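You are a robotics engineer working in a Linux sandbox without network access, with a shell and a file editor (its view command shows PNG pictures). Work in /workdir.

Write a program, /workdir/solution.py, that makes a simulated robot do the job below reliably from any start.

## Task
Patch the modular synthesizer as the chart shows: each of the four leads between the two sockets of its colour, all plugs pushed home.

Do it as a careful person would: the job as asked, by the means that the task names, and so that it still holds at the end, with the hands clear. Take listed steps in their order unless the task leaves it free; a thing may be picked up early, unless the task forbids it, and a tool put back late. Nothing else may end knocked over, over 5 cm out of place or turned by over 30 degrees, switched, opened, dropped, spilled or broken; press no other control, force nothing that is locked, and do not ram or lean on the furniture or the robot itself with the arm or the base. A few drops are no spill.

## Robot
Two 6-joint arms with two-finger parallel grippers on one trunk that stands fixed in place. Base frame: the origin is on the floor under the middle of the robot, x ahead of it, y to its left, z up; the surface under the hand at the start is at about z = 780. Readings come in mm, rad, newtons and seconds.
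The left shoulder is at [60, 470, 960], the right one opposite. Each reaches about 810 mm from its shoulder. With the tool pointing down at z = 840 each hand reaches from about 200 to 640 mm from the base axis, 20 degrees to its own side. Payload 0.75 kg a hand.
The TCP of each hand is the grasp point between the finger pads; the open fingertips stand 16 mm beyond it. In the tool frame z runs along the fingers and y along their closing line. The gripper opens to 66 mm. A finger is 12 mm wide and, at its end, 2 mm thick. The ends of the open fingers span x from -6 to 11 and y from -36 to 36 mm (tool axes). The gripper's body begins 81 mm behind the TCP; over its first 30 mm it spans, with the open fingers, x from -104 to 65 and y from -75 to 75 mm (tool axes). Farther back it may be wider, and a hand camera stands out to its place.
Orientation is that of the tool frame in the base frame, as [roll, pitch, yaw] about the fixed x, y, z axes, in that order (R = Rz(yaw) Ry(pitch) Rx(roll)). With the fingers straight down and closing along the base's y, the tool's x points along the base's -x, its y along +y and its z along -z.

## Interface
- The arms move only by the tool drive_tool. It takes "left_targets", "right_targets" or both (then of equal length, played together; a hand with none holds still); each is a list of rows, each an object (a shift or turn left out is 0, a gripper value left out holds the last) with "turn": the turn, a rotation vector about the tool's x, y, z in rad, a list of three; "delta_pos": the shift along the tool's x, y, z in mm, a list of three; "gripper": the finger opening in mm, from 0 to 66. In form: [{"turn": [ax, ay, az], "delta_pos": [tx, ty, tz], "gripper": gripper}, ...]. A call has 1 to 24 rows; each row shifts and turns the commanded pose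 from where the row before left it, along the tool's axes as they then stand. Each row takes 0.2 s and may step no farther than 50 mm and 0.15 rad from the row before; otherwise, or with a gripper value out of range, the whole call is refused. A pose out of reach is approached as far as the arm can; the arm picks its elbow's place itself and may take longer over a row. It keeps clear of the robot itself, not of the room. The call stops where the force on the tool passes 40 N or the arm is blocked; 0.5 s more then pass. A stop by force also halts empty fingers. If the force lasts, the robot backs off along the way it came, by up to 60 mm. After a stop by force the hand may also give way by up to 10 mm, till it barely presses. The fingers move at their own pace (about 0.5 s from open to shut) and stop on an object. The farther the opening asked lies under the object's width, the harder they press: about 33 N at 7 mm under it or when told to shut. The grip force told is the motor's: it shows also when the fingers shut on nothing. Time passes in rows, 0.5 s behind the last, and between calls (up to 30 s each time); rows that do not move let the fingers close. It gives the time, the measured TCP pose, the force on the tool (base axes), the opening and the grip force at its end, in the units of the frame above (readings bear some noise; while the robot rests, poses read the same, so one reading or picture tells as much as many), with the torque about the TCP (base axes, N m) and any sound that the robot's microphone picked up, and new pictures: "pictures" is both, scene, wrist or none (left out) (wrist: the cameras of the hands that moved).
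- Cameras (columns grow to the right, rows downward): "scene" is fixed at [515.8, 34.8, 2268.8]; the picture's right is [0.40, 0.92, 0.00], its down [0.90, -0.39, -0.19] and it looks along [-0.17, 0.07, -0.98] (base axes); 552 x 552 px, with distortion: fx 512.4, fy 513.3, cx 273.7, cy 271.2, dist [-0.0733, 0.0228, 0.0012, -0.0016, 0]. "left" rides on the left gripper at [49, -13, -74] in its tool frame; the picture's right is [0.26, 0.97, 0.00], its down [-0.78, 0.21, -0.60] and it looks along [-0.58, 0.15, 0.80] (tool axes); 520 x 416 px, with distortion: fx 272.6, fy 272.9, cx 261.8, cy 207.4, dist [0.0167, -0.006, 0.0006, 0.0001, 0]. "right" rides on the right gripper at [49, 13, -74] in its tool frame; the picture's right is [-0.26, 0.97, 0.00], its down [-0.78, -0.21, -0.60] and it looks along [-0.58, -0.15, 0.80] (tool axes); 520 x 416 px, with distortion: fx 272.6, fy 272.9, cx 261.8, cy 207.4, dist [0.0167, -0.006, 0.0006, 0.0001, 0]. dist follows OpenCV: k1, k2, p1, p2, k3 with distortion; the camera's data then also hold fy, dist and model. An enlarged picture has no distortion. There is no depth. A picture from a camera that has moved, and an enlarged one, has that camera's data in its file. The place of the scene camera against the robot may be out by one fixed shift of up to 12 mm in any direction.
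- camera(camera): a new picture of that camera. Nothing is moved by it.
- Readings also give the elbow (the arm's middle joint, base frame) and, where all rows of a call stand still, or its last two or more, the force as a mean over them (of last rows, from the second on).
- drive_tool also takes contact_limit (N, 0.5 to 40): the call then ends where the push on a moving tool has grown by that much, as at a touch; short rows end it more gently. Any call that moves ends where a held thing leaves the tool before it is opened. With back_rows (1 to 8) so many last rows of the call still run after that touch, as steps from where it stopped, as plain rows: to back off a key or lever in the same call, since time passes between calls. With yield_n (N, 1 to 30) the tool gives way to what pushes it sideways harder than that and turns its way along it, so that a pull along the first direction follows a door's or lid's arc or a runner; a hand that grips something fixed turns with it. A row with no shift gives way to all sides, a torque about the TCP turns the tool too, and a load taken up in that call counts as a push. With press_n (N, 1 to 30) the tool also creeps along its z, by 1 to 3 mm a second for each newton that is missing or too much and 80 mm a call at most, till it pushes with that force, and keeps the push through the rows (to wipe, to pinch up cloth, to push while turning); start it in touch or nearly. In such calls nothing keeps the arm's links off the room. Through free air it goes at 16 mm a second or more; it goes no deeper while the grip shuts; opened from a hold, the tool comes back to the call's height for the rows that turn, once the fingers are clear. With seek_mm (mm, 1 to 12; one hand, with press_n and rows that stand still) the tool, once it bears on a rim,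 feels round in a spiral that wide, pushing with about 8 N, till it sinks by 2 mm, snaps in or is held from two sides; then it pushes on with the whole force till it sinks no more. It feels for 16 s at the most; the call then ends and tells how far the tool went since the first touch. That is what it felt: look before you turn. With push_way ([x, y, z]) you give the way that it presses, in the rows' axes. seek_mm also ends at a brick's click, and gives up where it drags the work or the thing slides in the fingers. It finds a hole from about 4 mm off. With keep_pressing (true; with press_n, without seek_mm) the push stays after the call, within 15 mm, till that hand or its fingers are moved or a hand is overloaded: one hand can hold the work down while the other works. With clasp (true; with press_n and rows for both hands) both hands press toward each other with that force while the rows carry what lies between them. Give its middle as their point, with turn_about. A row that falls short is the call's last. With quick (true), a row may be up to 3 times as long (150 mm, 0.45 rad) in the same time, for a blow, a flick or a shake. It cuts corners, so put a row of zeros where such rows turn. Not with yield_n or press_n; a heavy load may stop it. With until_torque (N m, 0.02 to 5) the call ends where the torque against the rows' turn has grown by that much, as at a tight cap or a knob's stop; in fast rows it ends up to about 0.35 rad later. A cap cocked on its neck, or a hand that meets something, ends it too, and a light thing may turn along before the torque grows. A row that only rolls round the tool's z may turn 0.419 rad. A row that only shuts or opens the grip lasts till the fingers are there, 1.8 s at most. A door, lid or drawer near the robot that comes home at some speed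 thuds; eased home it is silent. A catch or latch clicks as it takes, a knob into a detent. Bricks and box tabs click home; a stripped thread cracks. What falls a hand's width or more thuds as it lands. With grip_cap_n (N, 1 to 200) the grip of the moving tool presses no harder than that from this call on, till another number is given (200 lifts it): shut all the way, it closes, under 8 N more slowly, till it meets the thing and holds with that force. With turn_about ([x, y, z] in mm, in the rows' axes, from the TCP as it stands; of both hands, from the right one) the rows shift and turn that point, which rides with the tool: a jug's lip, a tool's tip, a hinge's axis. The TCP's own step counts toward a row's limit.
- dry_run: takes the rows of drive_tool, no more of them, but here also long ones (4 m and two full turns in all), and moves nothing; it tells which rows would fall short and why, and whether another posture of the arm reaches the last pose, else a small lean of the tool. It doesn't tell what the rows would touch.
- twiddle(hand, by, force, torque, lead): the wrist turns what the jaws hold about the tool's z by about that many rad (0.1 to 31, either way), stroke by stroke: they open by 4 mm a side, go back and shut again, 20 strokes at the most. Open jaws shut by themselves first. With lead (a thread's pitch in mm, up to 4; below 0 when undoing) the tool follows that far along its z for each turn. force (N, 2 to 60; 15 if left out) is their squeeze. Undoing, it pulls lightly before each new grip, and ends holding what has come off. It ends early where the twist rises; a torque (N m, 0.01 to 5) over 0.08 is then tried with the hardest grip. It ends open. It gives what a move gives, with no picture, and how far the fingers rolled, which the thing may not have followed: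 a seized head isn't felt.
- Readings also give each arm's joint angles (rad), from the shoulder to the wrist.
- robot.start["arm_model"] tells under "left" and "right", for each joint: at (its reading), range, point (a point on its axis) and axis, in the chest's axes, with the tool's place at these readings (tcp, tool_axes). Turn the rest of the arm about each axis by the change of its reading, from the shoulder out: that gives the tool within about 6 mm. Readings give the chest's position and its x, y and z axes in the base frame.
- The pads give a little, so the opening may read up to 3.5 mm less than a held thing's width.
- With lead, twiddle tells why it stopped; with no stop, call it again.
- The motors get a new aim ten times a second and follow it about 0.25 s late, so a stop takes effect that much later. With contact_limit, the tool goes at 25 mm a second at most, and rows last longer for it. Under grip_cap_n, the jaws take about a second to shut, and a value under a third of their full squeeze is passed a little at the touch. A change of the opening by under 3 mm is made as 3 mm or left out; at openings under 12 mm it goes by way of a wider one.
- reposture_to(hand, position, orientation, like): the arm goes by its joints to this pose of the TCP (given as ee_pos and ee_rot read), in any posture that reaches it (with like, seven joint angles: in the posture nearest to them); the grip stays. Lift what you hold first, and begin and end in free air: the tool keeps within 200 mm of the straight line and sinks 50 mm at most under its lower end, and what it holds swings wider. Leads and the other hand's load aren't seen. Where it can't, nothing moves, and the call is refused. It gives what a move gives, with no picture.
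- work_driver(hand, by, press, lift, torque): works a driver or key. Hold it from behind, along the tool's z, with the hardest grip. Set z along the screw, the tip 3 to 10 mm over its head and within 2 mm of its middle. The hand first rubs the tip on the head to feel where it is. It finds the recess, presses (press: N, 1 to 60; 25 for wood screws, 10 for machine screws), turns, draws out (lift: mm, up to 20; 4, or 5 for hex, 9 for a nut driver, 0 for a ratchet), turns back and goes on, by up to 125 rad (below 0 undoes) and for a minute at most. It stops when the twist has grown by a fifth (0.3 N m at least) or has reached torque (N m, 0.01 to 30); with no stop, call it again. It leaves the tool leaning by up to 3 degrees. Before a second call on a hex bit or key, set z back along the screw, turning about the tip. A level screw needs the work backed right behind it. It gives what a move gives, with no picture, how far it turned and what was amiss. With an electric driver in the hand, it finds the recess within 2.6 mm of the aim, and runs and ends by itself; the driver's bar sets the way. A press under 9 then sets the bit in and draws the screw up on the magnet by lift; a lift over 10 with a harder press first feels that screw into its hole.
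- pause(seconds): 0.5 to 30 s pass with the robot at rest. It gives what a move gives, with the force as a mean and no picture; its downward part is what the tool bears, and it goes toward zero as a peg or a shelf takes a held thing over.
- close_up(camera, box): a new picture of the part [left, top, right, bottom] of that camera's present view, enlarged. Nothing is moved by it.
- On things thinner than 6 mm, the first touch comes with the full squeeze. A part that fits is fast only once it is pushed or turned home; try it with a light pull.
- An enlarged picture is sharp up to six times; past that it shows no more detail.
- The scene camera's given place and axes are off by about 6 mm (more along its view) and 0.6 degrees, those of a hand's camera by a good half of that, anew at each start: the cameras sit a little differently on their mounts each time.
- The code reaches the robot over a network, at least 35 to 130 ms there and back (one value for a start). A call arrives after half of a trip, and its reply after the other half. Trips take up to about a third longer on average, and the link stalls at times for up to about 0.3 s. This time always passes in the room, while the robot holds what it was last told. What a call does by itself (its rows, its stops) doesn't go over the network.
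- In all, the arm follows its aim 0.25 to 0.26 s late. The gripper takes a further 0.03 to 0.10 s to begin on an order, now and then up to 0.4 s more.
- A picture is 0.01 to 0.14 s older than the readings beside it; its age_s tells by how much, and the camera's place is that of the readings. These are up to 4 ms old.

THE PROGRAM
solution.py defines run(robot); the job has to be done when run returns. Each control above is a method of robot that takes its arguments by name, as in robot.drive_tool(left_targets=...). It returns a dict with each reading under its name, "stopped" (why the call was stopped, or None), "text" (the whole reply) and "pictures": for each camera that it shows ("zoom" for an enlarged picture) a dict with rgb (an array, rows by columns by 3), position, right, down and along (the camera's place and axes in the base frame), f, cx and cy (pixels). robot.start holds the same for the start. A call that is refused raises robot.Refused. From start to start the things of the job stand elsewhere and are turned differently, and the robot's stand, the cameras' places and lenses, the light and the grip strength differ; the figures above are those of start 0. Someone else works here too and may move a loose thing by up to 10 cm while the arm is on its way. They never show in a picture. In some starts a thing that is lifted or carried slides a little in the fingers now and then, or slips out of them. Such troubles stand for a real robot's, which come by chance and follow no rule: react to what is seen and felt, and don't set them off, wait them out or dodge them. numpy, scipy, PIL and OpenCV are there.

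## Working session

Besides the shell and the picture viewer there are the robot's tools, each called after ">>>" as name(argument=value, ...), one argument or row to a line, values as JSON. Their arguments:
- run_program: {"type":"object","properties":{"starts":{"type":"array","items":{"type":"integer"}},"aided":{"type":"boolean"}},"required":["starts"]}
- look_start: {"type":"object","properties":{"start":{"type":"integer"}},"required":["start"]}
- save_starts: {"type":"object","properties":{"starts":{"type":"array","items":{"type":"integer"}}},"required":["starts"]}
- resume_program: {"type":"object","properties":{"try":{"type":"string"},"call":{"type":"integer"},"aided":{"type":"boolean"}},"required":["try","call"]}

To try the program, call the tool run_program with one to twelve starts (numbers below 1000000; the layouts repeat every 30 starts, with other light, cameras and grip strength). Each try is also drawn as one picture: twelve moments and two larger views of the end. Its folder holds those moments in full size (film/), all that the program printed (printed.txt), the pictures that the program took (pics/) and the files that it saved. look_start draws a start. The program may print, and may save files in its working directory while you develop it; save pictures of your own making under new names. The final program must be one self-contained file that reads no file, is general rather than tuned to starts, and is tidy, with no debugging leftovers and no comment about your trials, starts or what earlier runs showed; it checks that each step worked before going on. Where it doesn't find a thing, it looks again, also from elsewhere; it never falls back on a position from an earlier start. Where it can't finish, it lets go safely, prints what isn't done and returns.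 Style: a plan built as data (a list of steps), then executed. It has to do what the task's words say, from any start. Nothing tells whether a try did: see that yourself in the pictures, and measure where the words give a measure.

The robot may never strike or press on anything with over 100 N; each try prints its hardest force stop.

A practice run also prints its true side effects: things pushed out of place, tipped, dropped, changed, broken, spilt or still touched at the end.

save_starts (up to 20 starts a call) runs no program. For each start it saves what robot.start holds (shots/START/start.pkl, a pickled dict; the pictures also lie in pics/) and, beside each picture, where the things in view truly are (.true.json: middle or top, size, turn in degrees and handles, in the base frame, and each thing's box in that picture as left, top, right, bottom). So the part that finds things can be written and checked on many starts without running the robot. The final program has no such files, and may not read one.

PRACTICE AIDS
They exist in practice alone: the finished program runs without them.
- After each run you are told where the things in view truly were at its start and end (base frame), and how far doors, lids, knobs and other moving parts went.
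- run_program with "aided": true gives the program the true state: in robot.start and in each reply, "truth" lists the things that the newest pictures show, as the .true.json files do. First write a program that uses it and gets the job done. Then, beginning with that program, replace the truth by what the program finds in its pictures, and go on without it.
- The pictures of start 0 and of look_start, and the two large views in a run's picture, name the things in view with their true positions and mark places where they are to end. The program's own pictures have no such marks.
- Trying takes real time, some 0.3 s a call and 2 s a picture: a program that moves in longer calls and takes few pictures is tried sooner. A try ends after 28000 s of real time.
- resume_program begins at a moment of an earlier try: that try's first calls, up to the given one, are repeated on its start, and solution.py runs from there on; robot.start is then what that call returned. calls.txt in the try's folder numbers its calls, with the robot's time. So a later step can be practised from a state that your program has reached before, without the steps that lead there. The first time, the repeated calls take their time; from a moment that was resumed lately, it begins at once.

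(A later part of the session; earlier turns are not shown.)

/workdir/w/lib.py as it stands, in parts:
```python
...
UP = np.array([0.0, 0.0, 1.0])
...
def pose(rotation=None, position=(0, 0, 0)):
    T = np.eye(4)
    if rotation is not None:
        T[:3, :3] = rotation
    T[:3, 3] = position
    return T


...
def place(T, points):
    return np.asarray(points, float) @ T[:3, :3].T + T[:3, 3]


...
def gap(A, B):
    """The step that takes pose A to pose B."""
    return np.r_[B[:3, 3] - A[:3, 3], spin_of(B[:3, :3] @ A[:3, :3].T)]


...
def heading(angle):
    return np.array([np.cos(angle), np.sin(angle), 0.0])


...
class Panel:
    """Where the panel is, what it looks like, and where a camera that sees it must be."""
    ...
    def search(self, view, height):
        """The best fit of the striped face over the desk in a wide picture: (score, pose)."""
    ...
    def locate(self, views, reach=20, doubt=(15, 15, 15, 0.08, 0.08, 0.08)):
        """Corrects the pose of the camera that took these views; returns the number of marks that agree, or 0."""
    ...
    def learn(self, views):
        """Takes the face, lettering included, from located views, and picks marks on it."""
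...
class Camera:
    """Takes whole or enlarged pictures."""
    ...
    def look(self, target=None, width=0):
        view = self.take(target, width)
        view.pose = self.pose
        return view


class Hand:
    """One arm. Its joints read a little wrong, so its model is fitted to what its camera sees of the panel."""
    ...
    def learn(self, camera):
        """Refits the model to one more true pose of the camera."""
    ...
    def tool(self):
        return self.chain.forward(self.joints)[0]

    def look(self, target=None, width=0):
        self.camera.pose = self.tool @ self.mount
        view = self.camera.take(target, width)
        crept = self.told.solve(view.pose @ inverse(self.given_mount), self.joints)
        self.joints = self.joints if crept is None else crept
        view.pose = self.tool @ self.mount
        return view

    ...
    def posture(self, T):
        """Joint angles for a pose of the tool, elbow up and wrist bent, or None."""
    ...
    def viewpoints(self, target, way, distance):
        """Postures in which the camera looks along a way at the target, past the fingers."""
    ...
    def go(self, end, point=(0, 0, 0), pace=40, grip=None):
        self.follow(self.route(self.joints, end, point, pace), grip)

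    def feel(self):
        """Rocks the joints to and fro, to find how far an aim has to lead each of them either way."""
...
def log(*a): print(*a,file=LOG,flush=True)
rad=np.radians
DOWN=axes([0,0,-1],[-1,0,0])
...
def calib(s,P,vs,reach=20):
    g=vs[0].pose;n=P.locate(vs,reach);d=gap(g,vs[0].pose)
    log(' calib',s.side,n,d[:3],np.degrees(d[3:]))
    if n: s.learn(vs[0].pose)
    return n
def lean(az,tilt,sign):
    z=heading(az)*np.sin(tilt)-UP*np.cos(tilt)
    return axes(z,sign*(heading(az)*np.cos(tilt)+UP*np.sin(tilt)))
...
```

```bash
cd /workdir; cat src/b_panel.py; cat src/c_hand.py; cat w/dev3.py; cat w/mk.sh
```

```text
# ---------------------------------------------------------------- the synthesizer's panel
# Panel axes: x along the row of modules, y toward the knobs, z up; origin in the middle of its face.

MODULE = 59.0
CASE = np.array([162.0, 67.0])
PANEL_HEIGHT = 50.0
SOCKETS = {
    "wobble sine": (-132, -12), "wobble square": (-104, -40),
    "oscillator pitch": (-73, -12), "oscillator out": (-45, -40),
    "filter in": (-14, -12), "filter sweep": (-14, -42), "filter out": (15, -27),
    "envelope gate": (45, -12), "envelope out": (73, -40),
    "output in": (104, -12), "output level": (132, -40),
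}
KNOBS = [(MODULE * m, 40.0) for m in range(-2, 3)]
SCREWS = [(MODULE * m + u, v) for m in range(-2, 3) for u in (-23, 23) for v in (-58.5, 58.5)]


class Panel:
    """Where the panel is, what it looks like, and where a camera that sees it must be."""

    SCALE = 3
    PATCH = 16
    US = np.arange(-180, 180.1, 1 / SCALE)
    VS = np.arange(-95, 95.1, 1 / SCALE)

    def __init__(self):
        self.pose = None
        u, v = np.meshgrid(self.US, self.VS)
        self.face = np.full(u.shape, 70, np.float32)
        self.face[(abs(abs(u) - MODULE) < 29) & (abs(v) < 62)] = 210
        for centres, radius, shade in ((SCREWS, 2.1, 155), (SOCKETS.values(), 4.3, 190),
                                       (SOCKETS.values(), 2.2, 25), (KNOBS, 9.5, 40), (KNOBS[::2], 7.0, 220)):
            for a, b in centres:
                self.face[np.hypot(u - a, v - b) < radius] = shade
        self.face = cv2.GaussianBlur(self.face, (0, 0), 1.0)
        self.marks = np.array(SCREWS + list(SOCKETS.values()), float)

    def socket(self, name):
        return place(self.pose, [*SOCKETS[name], 0.5])

    def search(self, view, height):
        """The best fit of the striped face over the desk in a wide picture: (score, pose)."""
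        step = 3.0
        face = cv2.resize(self.face, None, fx=1 / (step * self.SCALE), fy=1 / (step * self.SCALE),
                          interpolation=cv2.INTER_AREA)[11:-11, 11:-11]
        us = vs = np.arange(-600, 600, step)
        grey, best = view.grey(), (-1, None)
        for angle in np.radians(np.arange(-150, -29, 3)):
            frame = pose(spin(UP * angle), (430, 0, height))
            flat, _ = view.flatten(grey, frame, us, vs)
            _, score, _, (i, j) = cv2.minMaxLoc(cv2.matchTemplate(flat, face, cv2.TM_CCOEFF_NORMED))
            if score > best[0]:
                middle = np.array([us[i], vs[j]]) + step * (np.array(face.shape[::-1]) - 1) / 2
                best = (score, frame @ pose(position=(*middle, 0)))
        return best

    def matches(self, view, grey, reach):
        """Marks of the face, and the places on the panel's plane at which the view shows them."""
        flat, inside = view.flatten(grey, self.pose, self.US, self.VS)
        h, r = self.PATCH, int(reach * self.SCALE)
        found = []
        for mark in self.marks:
            i, j = np.round((mark - (self.US[0], self.VS[0])) * self.SCALE).astype(int)
            if not inside[j - r:j + r + 1, i - r:i + r + 1].any():
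                continue
            score = cv2.matchTemplate(flat[j - h - r:j + h + r + 1, i - h - r:i + h + r + 1],
                                      self.face[j - h:j + h + 1, i - h:i + h + 1], cv2.TM_CCOEFF_NORMED)
            _, top, _, (a, b) = cv2.minMaxLoc(score)
            ci, cj = i + a - r, j + b - r
            if top < 0.6 or not (0 < a < 2 * r and 0 < b < 2 * r) or not inside[cj - h:cj + h + 1, ci - h:ci + h + 1].all():
                continue
            s = score[b - 1:b + 2, a - 1:a + 2].astype(float)
            twist = (s[0, 0] + s[2, 2] - s[0, 2] - s[2, 0]) / 4
            curve = np.array([[s[1, 0] + s[1, 2] - 2 * s[1, 1], twist], [twist, s[0, 1] + s[2, 1] - 2 * s[1, 1]]])
            if np.linalg.eigvalsh(curve).max() > -0.002:
                continue
            fine = -np.linalg.solve(curve, [(s[1, 2] - s[1, 0]) / 2, (s[2, 1] - s[0, 1]) / 2])
            found.append((mark, mark + (np.array([a, b]) - r + np.clip(fine, -1, 1)) / self.SCALE))
        return np.array(found).reshape(-1, 2, 2)

    def locate(self, views, reach=20, doubt=(15, 15, 15, 0.08, 0.08, 0.08)):
        """Corrects the pose of the camera that took these views; returns the number of marks that agree, or 0."""
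        guess = views[0].pose
        greys = [view.grey() for view in views]
        step, count = np.zeros(6), 0
        for reach in (reach, min(reach, 5), 2):
            pairs = [self.matches(view, grey, reach) for view, grey in zip(views, greys)]
            owner = np.concatenate([np.full(len(p), k) for k, p in enumerate(pairs)])
            pairs = np.concatenate(pairs)
            count = 0
            if len(pairs) < 8:
                break
            _, keep = cv2.findHomography(pairs[:, 0], pairs[:, 1], cv2.RANSAC, 0.4 + 0.05 * reach)
            if keep is None or keep.sum() < 8:
                break
            keep = keep.ravel() > 0
            points = place(self.pose, np.pad(pairs[keep], ((0, 0), (0, 0), (0, 1))))
            groups = [(view, points[owner[keep] == k, 0], view.project(points[owner[keep] == k, 1]))
                      for k, view in enumerate(views)]

            def misses(x):
                camera = nudged(guess, x)
                return np.concatenate([(v.project(marks, camera) - seen).ravel() / 0.3 for v, marks, seen in groups]
                                      + [x / doubt])

            fit = least_squares(misses, step, loss="soft_l1", x_scale=doubt)
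            step = fit.x
            count = int((np.linalg.norm(fit.fun[:-6].reshape(-1, 2), axis=1) < 3).sum())
            for view in views:
                view.pose = nudged(guess, step)
        if count < 8:
            for view in views:
                view.pose = guess
            return 0
        return count

    def learn(self, views):
        """Takes the face, lettering included, from located views, and picks marks on it."""
        total, weight = np.zeros_like(self.face), np.zeros_like(self.face)
        for view in views:
            flat, inside = view.flatten(view.grey(), self.pose, self.US, self.VS)
            share = cv2.distanceTransform(inside.astype(np.uint8), cv2.DIST_L2, 3).clip(0, 60)
            total += flat * share
            weight += share
        self.face = np.where(weight > 0, total / np.maximum(weight, 1e-6), self.face).astype(np.float32)
        u, v = np.meshgrid(self.US, self.VS)
        allowed = (abs(u) < 142) & (v > -56) & (v < 18) & (weight > 0)
        for a, b in self.marks:
            allowed &= np.hypot(u - a, v - b) > 7
        corners = cv2.goodFeaturesToTrack(self.face, 120, 0.08, 5 * self.SCALE, mask=allowed.astype(np.uint8),
                                          blockSize=5 * self.SCALE)
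        self.marks = np.vstack([self.marks, corners.reshape(-1, 2) / self.SCALE + (self.US[0], self.VS[0])])


# ---------------------------------------------------------------- the robot's cameras and arms

class Trouble(Exception):
    """A step did not work out."""


class Camera:
    """Takes whole or enlarged pictures."""

    def __init__(self, robot, name):
        self.robot, self.name = robot, name
        self.lens = View(robot.start["pictures"][name])
        self.pose = self.lens.pose

    def take(self, target=None, width=0):
        """The whole picture, or the part that is so wide at the target."""
        if target is not None:
            size = self.lens.size
            pixels = self.lens.focal[0] * width / np.linalg.norm(target - self.pose[:3, 3])
            half = size * np.clip(pixels / size[0], 1 / 6, 1) / 2
            middle = np.clip(self.lens.project(target, self.pose), half, size - half)
            box = [int(edge) for edge in (*(middle - half), *(middle + half))]
            return View(self.robot.close_up(camera=self.name, box=box)["pictures"]["zoom"])
        return View(self.robot.camera(camera=self.name)["pictures"][self.name])

    def look(self, target=None, width=0):
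        view = self.take(target, width)
        view.pose = self.pose
        return view


class Hand:
    """One arm. Its joints read a little wrong, so its model is fitted to what its camera sees of the panel."""

    # Unknowns: six joint offsets, the arm's place against the panel, the camera's place on the hand.
    DOUBT = np.array([0.01, 0.01, 0.01, 0.04, 0.04, 0.08, 15, 15, 4, 0.003, 0.003, 0.02, 4, 4, 4, 0.005, 0.005, 0.005])
    SIGHTING = np.array([0.4, 0.4, 0.4, 0.003, 0.003, 0.003])
    STIFFNESS = np.array([100, 190, 190, 60, 115, 40]) * 1e3
    # How far a joint's aim has to lead it before it moves (rad).
    STICKING = np.array([6, 10, 7, 2, 1.5, 2]) * 1e-3

    def __init__(self, robot, side):
        start = robot.start
        self.robot, self.side = robot, side
        self.sign = 1 if side == "left" else -1
        self.camera = Camera(robot, side)
        self.told = Chain(start["arm_model"][side], pose(np.array(start["chest axes"]).T, start["chest position"]))
        self.read(start)
        self.command, self.aims = self.reading, self.joints
        self.given_mount = inverse(self.reading) @ self.camera.pose
        self.sag, self.sticking = np.zeros(6), self.STICKING
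        self.sightings = []
        self.adjust(np.zeros(18))

    def read(self, reply):
        self.reading = pose(Rotation.from_euler("xyz", reply[self.side + "_ee_rot"]).as_matrix(), reply[self.side + "_ee_pos"])
        rounded = np.array(reply[self.side + "_joint angles"])[self.told.moving]
        exact = self.told.solve(self.reading, rounded)
        self.joints = rounded if exact is None else exact
        self.force = np.array(reply[self.side + "_force"])
        self.opening = reply[self.side + "_opening"]

    def adjust(self, unknowns):
        middle = pose(position=(430, 0, 830))
        shift = nudged(middle, unknowns[6:12]) @ inverse(middle)
        chain = copy.copy(self.told)
        chain.rest = chain.rest - unknowns[:6]
        chain.axes, chain.points = chain.axes @ shift[:3, :3].T, place(shift, chain.points)
        chain.tool = shift @ chain.tool
        self.unknowns, self.chain = unknowns, chain
        self.mount = self.given_mount @ nudged(np.eye(4), unknowns[12:])

    def learn(self, camera):
        """Refits the model to one more true pose of the camera."""
        self.sightings = self.sightings[:5] + self.sightings[5:][-6:] + [(self.joints, camera)]

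        def misses(unknowns):
            self.adjust(unknowns)
            return np.concatenate([gap(self.chain.forward(q)[0] @ self.mount, seen) / self.SIGHTING
                                   for q, seen in self.sightings] + [unknowns / self.DOUBT])

        self.adjust(least_squares(misses, self.unknowns, x_scale=self.DOUBT, loss="soft_l1", f_scale=2, max_nfev=10).x)

    @property
    def tool(self):
        return self.chain.forward(self.joints)[0]

    def look(self, target=None, width=0):
        self.camera.pose = self.tool @ self.mount
        view = self.camera.take(target, width)
        crept = self.told.solve(view.pose @ inverse(self.given_mount), self.joints)
        self.joints = self.joints if crept is None else crept
        view.pose = self.tool @ self.mount
        return view

    # -- planning

    def posture(self, T):
        """Joint angles for a pose of the tool, elbow up and wrist bent, or None."""
        wrist = place(T, (0, 0, -self.chain.wrist)) - self.chain.shoulder
        if not 200 < np.linalg.norm(wrist) < 595 or np.hypot(*wrist[:2]) < 130:
            return None
        for roll in (0, -2, 2):
            q = self.chain.solve(T, [-self.sign * np.arctan2(wrist[1], wrist[0]), 0.3, 1.5, 0, 1.3, roll])
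            if q is not None and q[4] > 0.25 and abs(q[3]) < 2.3 and q[2] > 0.4:
                return q if self.chain.slack(q) > 0.1 else None
        return None

    def viewpoints(self, target, way, distance):
        """Postures in which the camera looks along a way at the target, past the fingers."""
        ray = self.mount[:3, :3] @ unit([0, -0.4, 1])
        upright = axes(way, self.chain.shoulder - target - 300 * UP) @ axes(ray, (1, 0, 0)).T
        for roll in (0, 0.7, -0.7, 1.4, -1.4):
            turned = spin(way * roll) @ upright
            q = self.posture(pose(turned, target - way * distance - turned @ self.mount[:3, 3]))
            if q is not None:
                yield q

    def route(self, start, end, point=(0, 0, 0), pace=40):
        """Joint angles that take a point of the tool along a straight line, easing off, while the wrist turns evenly."""
        a, b = (place(self.chain.forward(q)[0], point) for q in (start, end))
        count = 2 + int(1.3 * max(np.linalg.norm(b - a) / pace, np.abs(end - start).max() / (0.003 * pace)))
        path = []
        for share in np.sin(np.linspace(0, np.pi / 2, count + 1)[1:]):
            even = start + share * (end - start)
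            turned = self.chain.forward(even)[0][:3, :3]
            q = self.chain.solve(pose(turned, a + share * (b - a) - turned @ point), even)
            path.append(even if q is None or np.abs(q - even).max() > 0.6 else q)
        return path

    # -- moving

    def send(self, path, grip=None):
        """Plays joint aims as rows; returns the text of the replies."""
        rows, text = [], ""
        for aims in path:
            step = gap(self.command, self.told.forward(aims)[0])
            count = 1 + int(max(np.linalg.norm(step[:3]) / 45, np.linalg.norm(step[3:]) / 0.13))
            for between in np.linspace(self.aims, aims, count + 1)[1:]:
                T = self.told.forward(between)[0]
                row = inverse(self.command) @ T
                rows.append({"delta_pos": row[:3, 3].tolist(), "turn": spin_of(row[:3, :3]).tolist()})
                self.command = T
            self.aims = aims
        if grip is not None:
            rows[0]["gripper"] = grip
        for first in range(0, len(rows), 24):
            reply = self.robot.drive_tool(**{self.side + "_targets": rows[first:first + 24]})
            self.read(reply)
            text += reply["text"]
            if reply["stopped"]:
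                self.command, self.aims = self.reading, self.joints
                raise Trouble(reply["stopped"])
        return text

    def follow(self, path, grip=None):
        """Goes through joint angles, each joint's aim leading it by its friction."""
        steps = np.diff([self.joints, *path], axis=0)
        way, aims = np.zeros(6), []
        for q, step in zip(path, steps):
            way = np.clip(way + step / 0.003, -1, 1)
            aims.append(q + self.sag + way * self.sticking)
        self.send(aims, grip)
        self.sag = self.sag + 0.7 * (path[-1] - self.joints)

    def go(self, end, point=(0, 0, 0), pace=40, grip=None):
        self.follow(self.route(self.joints, end, point, pace), grip)

    def feel(self):
        """Rocks the joints to and fro, to find how far an aim has to lead each of them either way."""
        rock = np.array([20, -26, 24, 8, 8, 8]) * 1e-3
        middle, lags = self.joints + self.sag, []
        for shares in ((0.6, 0.9, 1), (0.2, -0.5, -0.85, -1)):
            self.send([middle + rock * share for share in shares])
            lags.append(self.aims - self.joints)
        felt = np.sign(rock) * (lags[0] - lags[1]) / 2
        self.sag = np.mean(lags, axis=0)
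        self.sticking = np.r_[(self.sticking + np.clip(felt / self.STICKING, 0.4, 2) * self.STICKING)[:3] / 2, self.STICKING[3:]]
        return felt

    def edge(self, T, point, push=0, gain=0.8):
        """A small step toward a pose, with the joints set to bear a downward push (N) at a point of the tool."""
        wanted = self.chain.solve(T, self.joints)
        if wanted is None:
            raise Trouble("a pose is out of reach")
        now, J, _ = self.chain.forward(self.joints)
        sinking = -(J[2] + np.cross(J[3:].T, now[:3, :3] @ point)[:, 2])
        change = wanted - self.joints
        expected = self.joints + gain * change
        text = self.send([expected + self.sag + self.sticking * np.clip(change / 0.002, -1, 1) + push * sinking / self.STIFFNESS])
        if not push:
            self.sag = self.sag + 0.3 * np.clip(expected - self.joints, -0.006, 0.006)
        return text

    def rest(self, grip=None):
        """Takes the push off the joints and, if told, works the fingers."""
        self.send([self.joints + self.sag] * (2 if grip is None else 5), grip)

import pickle
np.set_printoptions(precision=2,suppress=True,linewidth=200)
LOG=open('log.txt','w')
def log(*a): print(*a,file=LOG,flush=True)
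rad=np.radians
DOWN=axes([0,0,-1],[-1,0,0])
Hand.__getstate__=Camera.__getstate__=lambda s:{k:v for k,v in s.__dict__.items() if k!='robot'}
def calib(s,P,vs,reach=20):
    g=vs[0].pose;n=P.locate(vs,reach);d=gap(g,vs[0].pose)
    log(' calib',s.side,n,d[:3],np.degrees(d[3:]))
    if n: s.learn(vs[0].pose)
    return n
def lean(az,tilt,sign):
    z=heading(az)*np.sin(tilt)-UP*np.cos(tilt)
    return axes(z,sign*(heading(az)*np.cos(tilt)+UP*np.sin(tilt)))
def at(R,p,point=(0,0,12)): return pose(R,np.array(p,float)-R@np.array(point,float))
cd /workdir; cat src/a_geom.py src/b_panel.py src/c_hand.py w/dev3.py > w/lib.py
```

```bash
cd /workdir; cat solution.py; ls runs; ls runs/022; ls shots shots/0 shots/0/pics; cat w/dv.py w/mont.py; cat shots/0/pics/*scene*.true.json | head -c 3000
```

```text
import sys;sys.path.insert(0,'/workdir/w')
from lib import *
def run(robot):
    np.set_printoptions(precision=1,suppress=True,linewidth=200,floatmode='fixed',sign=' ')
    L,R,P,w,v,z,v2,z2,t,ax=pickle.load(open('/workdir/runs/013_start0/state.pkl','rb'));L.robot=R.robot=robot
    S=P.socket('wobble sine')+[1.2,-0.3,0];Ri=lean(rad(0),abs(np.arctan2(ax[0],ax[2])),1)
    L.go(at(Ri,S+[0,0,12],t),t,pace=10)
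    D=[];sag=np.array([1.5,-4,4,1,-3,0])*1e-3
    def JJ():
        T,J,_=L.chain.forward(L.joints);return np.vstack([J[:3]+np.cross(J[3:].T,T[:3,:3]@t).T,J[3:]])
    def rec(r,tag):
        D.append((L.aims.copy(),L.joints.copy(),L.force.copy(),np.array(r['left_torque'])))
        log(tag,place(L.tool,t)-S,(L.tool[:3,:3]@ax*1e3)[:2],'F',L.force,'lag',(L.aims-L.joints-sag)*1e3,extra(r))
    def obs(): zoom(robot,'right',v2,S+[0,0,20],44)
    BAND=np.array([6,10,7,2,1.5,2])*1e-3;K=np.array([100,190,190,60,115,40])
    def toward(h,F=0,gain=1):
        q=L.chain.solve(at(Ri,S+[0,0,h],t),L.joints);dq=q-L.joints
        return L.joints+gain*dq+sag+BAND*np.clip(dq/0.002,-1,1)+JJ()[:3].T@[0,0,-F/1000]/K
    for i in range(16):
        e=place(L.tool,t)-S
        if e[2]<-3.5: break
        off=np.hypot(*e[:2])
        h=e[2]-2.5 if e[2]>4 or e[2]<-1.5 or off<1.3 else max(e[2]-1,1.5)
        rec(L.send([toward(h,2 if e[2]<0.5 else 0,0.8)]),'down')
    obs()
    for F in (3,5,7,9,11,13,15,18,21,24,27,30):
        e=place(L.tool,t)-S
        rec(L.send([toward(e[2]-1,F)]),'push%d'%F)
        if F in (9,15,24): obs()
    obs()
    rec(L.send([L.joints+sag]*2),'relax');rec(L.send([L.joints+sag]*2),'relax')
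    L.grip(22);obs()
    L.go(shifted(L.tool,-40*L.tool[:3,2]));obs();L.look()
    pickle.dump(D,open('D.pkl','wb'))
002_start1
003_start0
004_start0
005_start0
006_start0
006_start6
006_start9
007_start5
008_start0
009_start0
010_start0
011_start0
012_start0
013_start0
014_start0
015_start0
016_start0
017_start0
018_start0
019_start0
020_start0
021_start0
022_start0
shots:
0
1
10
11
12
13
14
15
16
17
18
19
2
3
4
5
6
7
8
9

shots/0:
pics
start.pkl

shots/0/pics:
000_left.json
000_left.png
000_left.true.json
000_right.json
000_right.png
000_right.true.json
000_scene.json
000_scene.png
000_scene.true.json
import json,cv2,numpy as np,pickle,glob
def load(f):
    f=f[:-4] if f.endswith('.png') else f
    p=json.load(open(f+'.json'))
    for k in ('position','right','down','along','dist'):
        if k in p: p[k]=np.array(p[k],float)
    p['rgb']=np.ascontiguousarray(cv2.imread(f+'.png')[...,::-1])
    return p
def proj(p,P):
    P=np.asarray(P,float);d=P-p['position']
    z=d@p['along'];x=d@p['right']/z;y=d@p['down']/z
    if 'dist' in p:
        k1,k2,p1,p2,k3=p['dist'];r2=x*x+y*y;s=1+k1*r2+k2*r2*r2
        x,y=x*s+2*p1*x*y+p2*(r2+2*x*x),y*s+p1*(r2+2*y*y)+2*p2*x*y
    return np.stack([p['cx']+p['f']*x,p['cy']+p.get('fy',p['f'])*y],-1)
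def rect(p,o,eu,ev,us,vs):
    U,V=np.meshgrid(us,vs)
    uv=proj(p,np.array(o)+U[...,None]*np.array(eu)+V[...,None]*np.array(ev)).astype(np.float32)
    return cv2.remap(p['rgb'][...,::-1],uv[...,0],uv[...,1],cv2.INTER_CUBIC)
def grid(im,us,vs,step=10):
    im=im.copy()
    for u in np.arange(np.ceil(us.min()/step)*step,us.max(),step):
        x=int(round(np.interp(u,us,np.arange(len(us))) if us[1]>us[0] else np.interp(-u,-us,np.arange(len(us)))))
        im[:,x]=im[:,x]*0.6+np.array([255,255,0])*0.4
        if u%(2*step)==0: cv2.putText(im,str(int(u)),(x+1,10),0,0.35,(0,255,255),1)
    for v in np.arange(np.ceil(vs.min()/step)*step,vs.max(),step):
        y=int(round(np.interp(v,vs,np.arange(len(vs))) if vs[1]>vs[0] else np.interp(-v,-vs,np.arange(len(vs)))))
        im[y]=im[y]*0.6+np.array([255,255,0])*0.4
        cv2.putText(im,str(int(v)),(1,y-1),0,0.35,(0,255,255),1)
    return im
import cv2,numpy as np,sys
# usage: mont.py out cols scale files...
out,cols,sc=sys.argv[1],int(sys.argv[2]),float(sys.argv[3])
fs=sys.argv[4:]
ims=[]
for f in fs:
    i=cv2.imread(f)
    i=cv2.resize(i,None,fx=sc,fy=sc,interpolation=cv2.INTER_AREA if sc<1 else cv2.INTER_CUBIC)
    cv2.putText(i,f.split('/')[-1][:-4],(3,14),0,0.45,(0,255,255),1)
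    ims.append(i)
H=max(i.shape[0] for i in ims);W=max(i.shape[1] for i in ims)
ims=[cv2.copyMakeBorder(i,0,H-i.shape[0],0,W-i.shape[1],0) for i in ims]
while len(ims)%cols: ims.append(ims[0]*0)
cv2.imwrite(out,np.vstack([np.hstack(ims[k:k+cols]) for k in range(0,len(ims),cols)]))
{"time_s": 0.0, "things": [{"name": "red patch lead", "centre": [263.0, 360.0, 783.0], "corners": [[317.0, 306.0, 785.0], [254.0, 417.0, 782.0], [219.0, 402.0, 782.0], [278.0, 285.0, 785.0]], "top_z": 785.0, "box": [326, 223, 357, 264]}, {"name": "red patch plug", "centre": [289.0, 265.0, 785.0], "size": [10.0, 10.0, 51.0], "yaw": -131.0, "tilt": 90, "foot_top_z": [780.0, 790.0]}, {"name": "red patch plug", "centre": [328.0, 286.0, 785.0], "size": [10.0, 10.0, 51.0], "yaw": -134.0, "tilt": 90, "foot_top_z": [780.0, 790.0], "box": [322, 264, 333, 278]}, {"name": "green patch lead", "centre": [407.0, 354.0, 783.0], "corners": [[429.0, 281.0, 785.0], [424.0, 413.0, 782.0], [393.0, 413.0, 782.0], [385.0, 280.0, 785.0]], "top_z": 785.0, "box": [335, 272, 381, 303]}, {"name": "green patch plug", "centre": [386.0, 257.0, 785.0], "size": [10.0, 10.0, 51.0], "yaw": -163.0, "tilt": 90, "foot_top_z": [780.0, 790.0], "box": [321, 288, 335, 296]}, {"name": "green patch plug", "centre": [430.0, 257.0, 785.0], "size": [10.0, 10.0, 51.0], "yaw": -168.0, "tilt": 90, "foot_top_z": [780.0, 790.0], "box": [326, 302, 342, 310]}, {"name": "yellow patch lead", "centre": [250.0, -332.0, 783.0], "corners": [[288.0, -266.0, 785.0], [245.0, -256.0, 785.0], [224.0, -386.0, 782.0], [257.0, -390.0, 782.0]], "top_z": 785.0, "box": [102, 320, 148, 346]}, {"name": "yellow patch plug", "centre": [251.0, -233.0, 785.0], "size": [10.0, 10.0, 51.0], "yaw": 175.0, "tilt": 90, "foot_top_z": [780.0, 790.0]}, {"name": "yellow patch plug",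 "centre": [294.0, -243.0, 785.0], "size": [10.0, 10.0, 51.0], "yaw": -147.0, "tilt": 90, "foot_top_z": [780.0, 790.0], "box": [148, 333, 156, 338]}, {"name": "blue patch lead", "centre": [426.0, -301.0, 783.0], "corners": [[448.0, -360.0, 782.0], [440.0, -225.0, 785.0], [396.0, -231.0, 785.0], [416.0, -361.0, 782.0]], "top_z": 785.0, "box": [135, 366, 181, 403]}, {"name": "blue patch plug", "centre": [393.0, -207.0, 785.0], "size": [10.0, 10.0, 51.0], "yaw": -163.0, "tilt": 90, "foot_top_z": [780.0, 790.0], "box": [173, 358, 186, 367]}, {"name": "blue patch plug", "centre": [437.0, -202.0, 785.0], "size": [10.0, 10.0, 51.0], "yaw": -154.0, "tilt": 90, "foot_top_z": [780.0, 790.0], "box": [181, 370, 197, 380]}, {"name": "output knob", "centre": [412.0, -88.0, 838.0], "handles": [[412.0, -88.0, 839.0]], "moves": "turns", "axis": [0.0, 0.0, -1.0], "pivot": [412.0, -88.0, 830.0], "now": -0.0, "shut_open": [-135.0, 135.0], "box": [217, 346, 224, 353]}, {"name": "envelope knob", "centre": [409.0, -29.0, 838.0], "handles": [[409.0, -29.0, 839.0]], "moves": "turns", "axis": [0.0, 0.0, -1.0], "pivot": [409.0, -29.0, 830.0], "now": -0.0, "shut_open": [-135.0, 135.0], "box": [236, 336, 243, 344]}, {"name": "filter knob", "centre": [406.0, 30.0, 838.0], "handles": [[406.0, 30.0, 839.0]], "moves": "turns", "axis": [0.0, 0.0, -1.0], "pivot": [406.0, 30.0, 830.0], "now": -0.0, "shut_open": [-135.0, 135.0], "box": [255, 327, 262, 334]}, {"name": "wobble knob", "centrels: cannot access 'runs/022': No such file or directory
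```

View /workdir/start0/pics/000_scene.png

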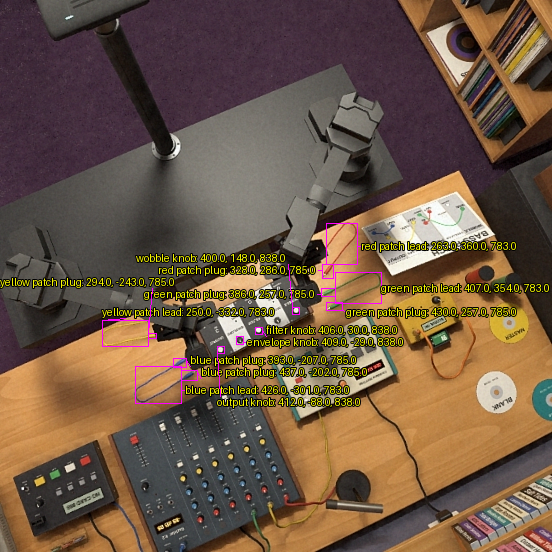

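```bash
cd /workdir; sh w/mk.sh; cat > solution.py <<'EOF'
import sys;sys.path.insert(0,'/workdir/w')
from lib import *
def run(robot):
    out={}
    H=[Hand(robot,'left'),Hand(robot,'right')]
    cam=Camera(robot,'scene');P=Panel()
    truth=robot.start.get('truth')
    for h in H:
        q=h.posture(pose(DOWN,[190,240*h.sign,1100]));log('park',h.side,q,h.joints)
        h.go(q);log(' at',h.tool[:3,3],h.joints-q)
    r=robot.camera(camera='scene');out['truth']=r.get('truth')
    wide=cam.look()
    s,P.pose=P.search(wide,830);log('search',s,P.pose[:3,3])
    zs=[cam.look(place(P.pose,(u,0,0)),210) for u in (-75,75)]
    n=P.locate(zs,doubt=(15,15,15,.002,.002,.05));log('locate',n,gap(cam.pose,zs[0].pose))
    cam.pose=wide.pose=zs[0].pose
    P.learn(zs)
    out['wide']=wide;out['panel']=zs
    out['side']=[cam.look(place(P.pose,(u,v,-45)),420) for u,v in((-300,-20),(300,-20))]
    out['near']=[cam.look(place(P.pose,(u,v,-45)),280) for u,v in((-260,-20),(260,-20))]
    out['chart']=[cam.look(place(P.pose,(-520,0,0)),450)]
    for h in H:
        vs=[]
        for k,(u,v,z,az,tilt,sg) in enumerate([(-120,0,130,0,0,-1),(-150,-10,100,-110,38,1),(-120,0,130,-60,0,-1),(-90,-50,70,-10,30,-1)]):
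            q=h.posture(pose(lean(rad(az)*h.sign,rad(tilt),sg),place(P.pose,(u*h.sign,v,z))))
            if q is None: log('no posture',k);continue
            h.go(q);w=h.look();calib(h,P,[w],25 if k==0 else 15);vs.append(w)
        out[h.side+'cal']=vs
        log('unk',h.unknowns[:6]*1e3,h.unknowns[6:9],h.unknowns[9:12]*1e3,h.unknowns[12:15],h.unknowns[15:]*1e3)
        for i in range(2): log('feel',h.feel()*1e3,h.sag*1e3)
        tg=place(P.pose,(-240*h.sign,-20,-45));vs=[]
        for az,el in((0,85),(0,50),(90*h.sign,55)):
            way=heading(rad(az))*np.cos(rad(el))-UP*np.sin(rad(el))
            q=next(h.viewpoints(tg,way,270),None)
            if q is None: log('no viewpoint',az,el);continue
            h.go(q);log(' lag',(h.joints-q)*1e3,h.tool[:3,3]);vs+=[h.look(),h.look(tg,260)]
        out[h.side+'leads']=vs
        h.go(h.posture(pose(DOWN,[190,240*h.sign,1100])))
    out['H']=H;out['P']=P;out['cam']=cam
    pickle.dump(out,open('survey.pkl','wb'))
EOF
```

```text
(no output)
```

>>> run_program(
  starts=[0,5],
  aided=true,
)

```text
start 0: the program ran to its end; ended at 83 s after 57 calls; force stops 0; side effects: none; picture: runs/023_start0/film.png
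truly, at the start (base frame, mm): red patch lead middle [263.0, 360.0, 783.0]; red patch plug middle [289.0, 265.0, 785.0], turned -131.0 degrees; red patch plug middle [328.0, 286.0, 785.0], turned -134.0 degrees; green patch lead middle [407.0, 354.0, 783.0]; green patch plug middle [386.0, 257.0, 785.0], turned -163.0 degrees; green patch plug middle [430.0, 257.0, 785.0], turned -168.0 degrees; yellow patch lead middle [250.0, -332.0, 783.0]; yellow patch plug middle [251.0, -233.0, 785.0], turned 175.0 degrees; yellow patch plug middle [294.0, -243.0, 785.0], turned -147.0 degrees; blue patch lead middle [426.0, -301.0, 783.0]; blue patch plug middle [393.0, -207.0, 785.0], turned -163.0 degrees; blue patch plug middle [437.0, -202.0, 785.0], turned -154.0 degrees; output knob middle [412.0, -88.0, 838.0], turned to -0.0 degrees (shut -135.0, open 135.0); envelope knob middle [409.0, -29.0, 838.0], turned to -0.0 degrees (shut -135.0, open 135.0); filter knob middle [406.0, 30.0, 838.0], turned to -0.0 degrees (shut -135.0, open 135.0); wobble knob middle [400.0, 148.0, 838.0], turned to -0.0 degrees (shut -135.0, open 135.0)
truly, at the end (base frame, mm): red patch lead middle [263.0, 360.0, 783.0]; red patch plug middle [289.0, 265.0, 785.0], turned -131.0 degrees; red patch plug middle [328.0, 286.0, 785.0], turned -134.0 degrees; green patch lead middle [407.0, 354.0, 783.0]; green patch plug middle [386.0, 257.0, 785.0], turned -163.0 degrees; green patch plug middle [430.0, 257.0, 785.0], turned -168.0 degrees; yellow patch lead middle [250.0, -332.0, 783.0]; yellow patch plug middle [251.0, -233.0, 785.0], turned 175.0 degrees; yellow patch plug middle [294.0, -243.0, 785.0], turned -147.0 degrees; blue patch lead middle [426.0, -301.0, 783.0]; blue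 patch plug middle [393.0, -207.0, 785.0], turned -163.0 degrees; blue patch plug middle [437.0, -202.0, 785.0], turned -154.0 degrees; wobble knob middle [400.0, 148.0, 838.0], turned to -0.0 degrees (shut -135.0, open 135.0); oscillator knob middle [403.0, 89.0, 838.0], turned to -0.0 degrees (shut -135.0, open 135.0); output knob middle [412.0, -88.0, 838.0], turned to -0.0 degrees (shut -135.0, open 135.0); filter knob middle [406.0, 30.0, 838.0], turned to -0.0 degrees (shut -135.0, open 135.0)
truly, parts that move: output knob turns from -135 (shut) to 135 (open) degrees: -0 at the start, -0 to -0 on the way, -0 at the end; envelope knob turns from -135 (shut) to 135 (open) degrees: -0 at the start, -0 to -0 on the way, -0 at the end; filter knob turns from -135 (shut) to 135 (open) degrees: -0 at the start, -0 to -0 on the way, -0 at the end; wobble knob turns from -135 (shut) to 135 (open) degrees: -0 at the start, -0 to -0 on the way, -0 at the end; oscillator knob turns from -135 (shut) to 135 (open) degrees: -0 at the start, -0 to -0 on the way, -0 at the end; step two button slides from 0 (shut) to 3 (open) mm: -0 at the start, -0 to -0 on the way, -0 at the end; step three button slides from 0 (shut) to 3 (open) mm: -0 at the start, -0 to -0 on the way, -0 at the end; tape channel fader slides from 0 (shut) to 72 (open) mm: 0 at the start, 0 to 0 on the way, 0 at the end

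start 5: the program ran to its end; ended at 69 s after 46 calls; force stops 0; side effects: none; picture: runs/023_start5/film.png
truly, at the start (base frame, mm): red patch lead middle [467.0, 266.0, 783.0]; red patch plug middle [452.0, 168.0, 785.0], turned -167.0 degrees; red patch plug middle [496.0, 172.0, 785.0], turned -132.0 degrees; green patch lead middle [567.0, 249.0, 783.0]; green patch plug middle [573.0, 150.0, 785.0], turned -148.0 degrees; green patch plug middle [615.0, 163.0, 785.0], turned -154.0 degrees; yellow patch lead middle [483.0, -425.0, 783.0]; yellow patch plug middle [449.0, -333.0, 785.0], turned -164.0 degrees; yellow patch plug middle [492.0, -327.0, 785.0], turned -162.0 degrees; blue patch lead middle [557.0, -390.0, 783.0]; blue patch plug middle [557.0, -291.0, 785.0], turned 177.0 degrees; blue patch plug middle [600.0, -301.0, 785.0], turned -174.0 degrees; compressor output knob middle [470.0, 901.0, 870.0], turned to 0.0 degrees (shut -135.0, open 135.0); patch chart middle [477.0, 470.0, 835.0], turned -86.0 degrees; compressor ratio knob middle [470.0, 951.0, 870.0], turned to 0.0 degrees (shut -135.0, open 135.0); equaliser in switch middle [467.0, 786.0, 728.0], turned to -18.0 degrees (shut -18.0, open 18.0)
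truly, at the end (base frame, mm): red patch lead middle [467.0, 266.0, 783.0]; red patch plug middle [452.0, 168.0, 785.0], turned -167.0 degrees; red patch plug middle [496.0, 172.0, 785.0], turned -132.0 degrees; green patch lead middle [567.0, 249.0, 783.0]; green patch plug middle [573.0, 150.0, 785.0], turned -148.0 degrees; green patch plug middle [615.0, 163.0, 785.0], turned -154.0 degrees; yellow patch lead middle [483.0, -425.0, 783.0]; yellow patch plug middle [449.0, -333.0, 785.0], turned -164.0 degrees; yellow patch plug middle [492.0, -327.0, 785.0], turned -162.0 degrees; blue patch lead middle [557.0, -390.0, 783.0]; blue patch plug middle [557.0, -291.0, 785.0], turned 177.0 degrees; blue patch plug middle [600.0, -301.0, 785.0], turned -174.0 degrees
truly, parts that move: compressor output knob turns from -135 (shut) to 135 (open) degrees: 0 at the start, 0 to 0 on the way, 0 at the end; compressor ratio knob turns from -135 (shut) to 135 (open) degrees: 0 at the start, 0 to 0 on the way, 0 at the end; equaliser in switch turns from -18 (shut) to 18 (open) degrees: -18 at the start, -18 to -18 on the way, -18 at the end; envelope knob turns from -135 (shut) to 135 (open) degrees: -0 at the start, -0 to -0 on the way, -0 at the end; output knob turns from -135 (shut) to 135 (open) degrees: -0 at the start, -0 to -0 on the way, -0 at the end; filter knob turns from -135 (shut) to 135 (open) degrees: -0 at the start, -0 to -0 on the way, -0 at the end; wobble knob turns from -135 (shut) to 135 (open) degrees: -0 at the start, -0 to -0 on the way, -0 at the end; oscillator knob turns from -135 (shut) to 135 (open) degrees: -0 at the start, -0 to -0 on the way, -0 at the end
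```

```bash
cd /workdir; cat runs/023_start0/log.txt runs/023_start5/log.txt; ls runs/023_start0/pics | grep png
```

```text
park left [ 1.06 -0.31  1.76  0.    1.69  1.06] [0.88 0.14 1.39 0.   1.63 0.87]
 at [ 189.8  240.7 1100.4] [ 0.   -0.01  0.01 -0.   -0.01  0.  ]
park right [ 1.06 -0.31  1.76  0.    1.69  1.06] [0.92 0.34 1.28 0.   1.54 0.91]
 at [ 190.1 -241.9 1100.1] [ 0.   -0.01  0.01 -0.01 -0.01 -0.  ]
search 0.9354739189147949 [362.13  33.99 830.  ]
locate 43 [-1.02 -2.49  0.92 -0.    0.   -0.01]
 calib left 31 [-4.61  8.32  1.5 ] [ 0.86 -0.51 -3.3 ]
 calib left 32 [ 3.51  1.97 -0.56] [-0.44  0.64 -0.39]
 calib left 55 [ 2.05 -1.09  0.6 ] [0.03 0.28 0.04]
 calib left 52 [ 2.75 -1.18  0.98] [0.56 0.24 0.33]
unk [  1.97  -1.59  -7.79 -11.37  16.07 -44.1 ] [-4.97  5.71 -1.07] [-0.62  0.03 -7.49] [-1.97  0.87  0.33] [-0.7   2.86  2.51]
feel [ 4.99 11.95  9.67  3.6   0.73  3.06] [-0.06 -3.92  1.05  4.02 -4.96 -3.3 ]
feel [ 5.22 10.35  8.28  3.65  0.38  2.04] [ 0.13 -2.3   2.56  2.69 -7.09  1.26]
 lag [ -1.97  -3.77   3.72   7.07 -10.44   2.57] [341.41 263.6  971.98]
 lag [  3.47   0.24  -1.39 -10.51   0.81   6.85] [232.84 264.38 945.86]
 lag [ 0.67 10.04 -9.65  4.24 -0.49 -1.58] [358.67 164.79 934.15]
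 calib right 32 [-1.65  2.68 -4.9 ] [ 1.41  1.04 -3.28]
 calib right 37 [-4.66  2.68 -0.32] [0.56 0.01 0.15]
 calib right 53 [-0.21  0.67  0.05] [ 0.12 -0.28  0.05]
 calib right 41 [ 1.06 -1.04 -0.44] [-0.28  0.09 -0.12]
unk [ -1.22  -5.01   4.53  36.16 -10.98  44.76] [-0.46  0.18 -1.7 ] [-0.45 -3.02 -5.5 ] [-2.6  -0.65  6.22] [-0.27 -4.84 -2.91]
feel [ 2.78 11.8   4.62  6.39  4.23 -3.43] [-1.63 -1.36 -4.92  7.25  0.95 -8.44]
feel [ 2.64 12.58  7.35  3.38 -0.02  1.13] [-1.39 -0.3  -3.11  0.56 -1.85 -2.41]
 lag [-1.67 -0.82  1.18  7.65 -6.76  2.55] [ 361.79 -191.13  976.24]
 lag [  0.46  -7.45   2.39 -10.5   -2.53  -1.52] [ 251.93 -192.68  948.33]
 lag [ 0.43 10.79 -8.01  8.84  3.59 -8.66] [ 365.93 -116.03  951.67]
park left [ 1.06 -0.31  1.76  0.    1.69  1.06] [-0.59  0.03  1.61 -0.    1.53 -0.59]
 at [ 189.2  240.1 1092.8] [ 0.01  0.01  0.01 -0.01  0.    0.  ]
park right [ 1.06 -0.31  1.76  0.    1.69  1.05] [0.86 0.03 1.35 0.   1.78 0.86]
 at [ 189.2 -240.9 1101. ] [ 0.   -0.01  0.   -0.    0.   -0.  ]
search 0.8940433263778687 [524.79 -80.67 830.  ]
locate 35 [ -6.82  -0.75 -16.89   0.    -0.    -0.03]
no posture 0
 calib left 31 [-10.97  -8.51  -4.09] [ 0.   -2.67 -1.78]
no posture 2
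 calib left 37 [-1.7   3.78 -1.02] [-1.06 -0.54 -1.06]
unk [  6.91   2.58   3.47 -18.16 -36.93 -31.6 ] [-9.39 -2.98  0.03] [ -0.25  -0.28 -18.3 ] [ 2.75 -1.48  0.72] [-1.29  1.06  0.69]
feel [ 5.49 14.44  6.04  3.8   4.11  1.24] [  0.96 -24.02 -10.37  19.59  -0.85  -2.24]
feel [ 5.71 17.63 13.1   1.29 -1.78  2.68] [  1.78 -24.96  -7.87  14.8   -5.6   -1.7 ]
 lag [  5.4   -7.61 -10.27  -6.56  -8.48   3.31] [482.77 156.7  979.86]
 lag [ 1.22 -5.08  9.44  1.69  5.99  4.64] [365.67 141.1  944.06]
no viewpoint 90 55
 calib right 29 [-7.06 -4.01  0.5 ] [ 1.43  0.17 -0.85]
 calib right 33 [ 0.01 -3.68 -1.62] [ 0.16 -0.59 -0.22]
 calib right 31 [0.22 0.58 0.91] [-0.2   0.13 -0.03]
 calib right 40 [ 0.91  0.67 -0.63] [-0.45  0.09 -0.15]
unk [-4.52 -1.41  1.32 20.18 -7.87 -8.11] [-4.54 -4.58 -1.47] [  0.22  -1.27 -20.58] [ 2.44  1.31 -0.58] [4.1  0.79 0.31]
feel [ 3.11 10.46  8.08  4.45  1.94  0.13] [-0.68 -5.58 -3.7  -1.52 -0.11 -3.26]
feel [ 2.12 12.07  7.63  8.6   2.01 -6.2 ] [ 0.33 -7.71 -0.88 -7.88 -2.72  5.05]
 lag [ -1.57  14.42 -22.68   5.95   7.11  11.83] [ 556.72 -321.11  968.61]
 lag [  0.4  -11.69   9.96  -4.59   0.24  -4.39] [ 444.25 -322.69  945.42]
no viewpoint -90 55
000_left.png
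000_right.png
000_scene.png
003_scene.png
004_scene.png
005_zoom.png
006_zoom.png
007_zoom.png
008_zoom.png
009_zoom.png
010_zoom.png
011_zoom.png
013_left.png
016_left.png
020_left.png
023_left.png
030_left.png
031_zoom.png
034_left.png
035_zoom.png
037_left.png
038_zoom.png
042_right.png
045_right.png
049_right.png
052_right.png
059_right.png
060_zoom.png
063_right.png
064_zoom.png
066_right.png
067_zoom.png
```

```bash
cd /workdir/runs/023_start0/pics; python ../../../w/mont.py /workdir/w/m0.png 3 1 004_scene.png 007_zoom.png 008_zoom.png 009_zoom.png 010_zoom.png 011_zoom.png; python ../../../w/mont.py /workdir/w/m1.png 3 1 030_left.png 034_left.png 037_left.png 031_zoom.png 035_zoom.png 038_zoom.png 060_zoom.png 064_zoom.png 067_zoom.png
```

```text
(no output)
```

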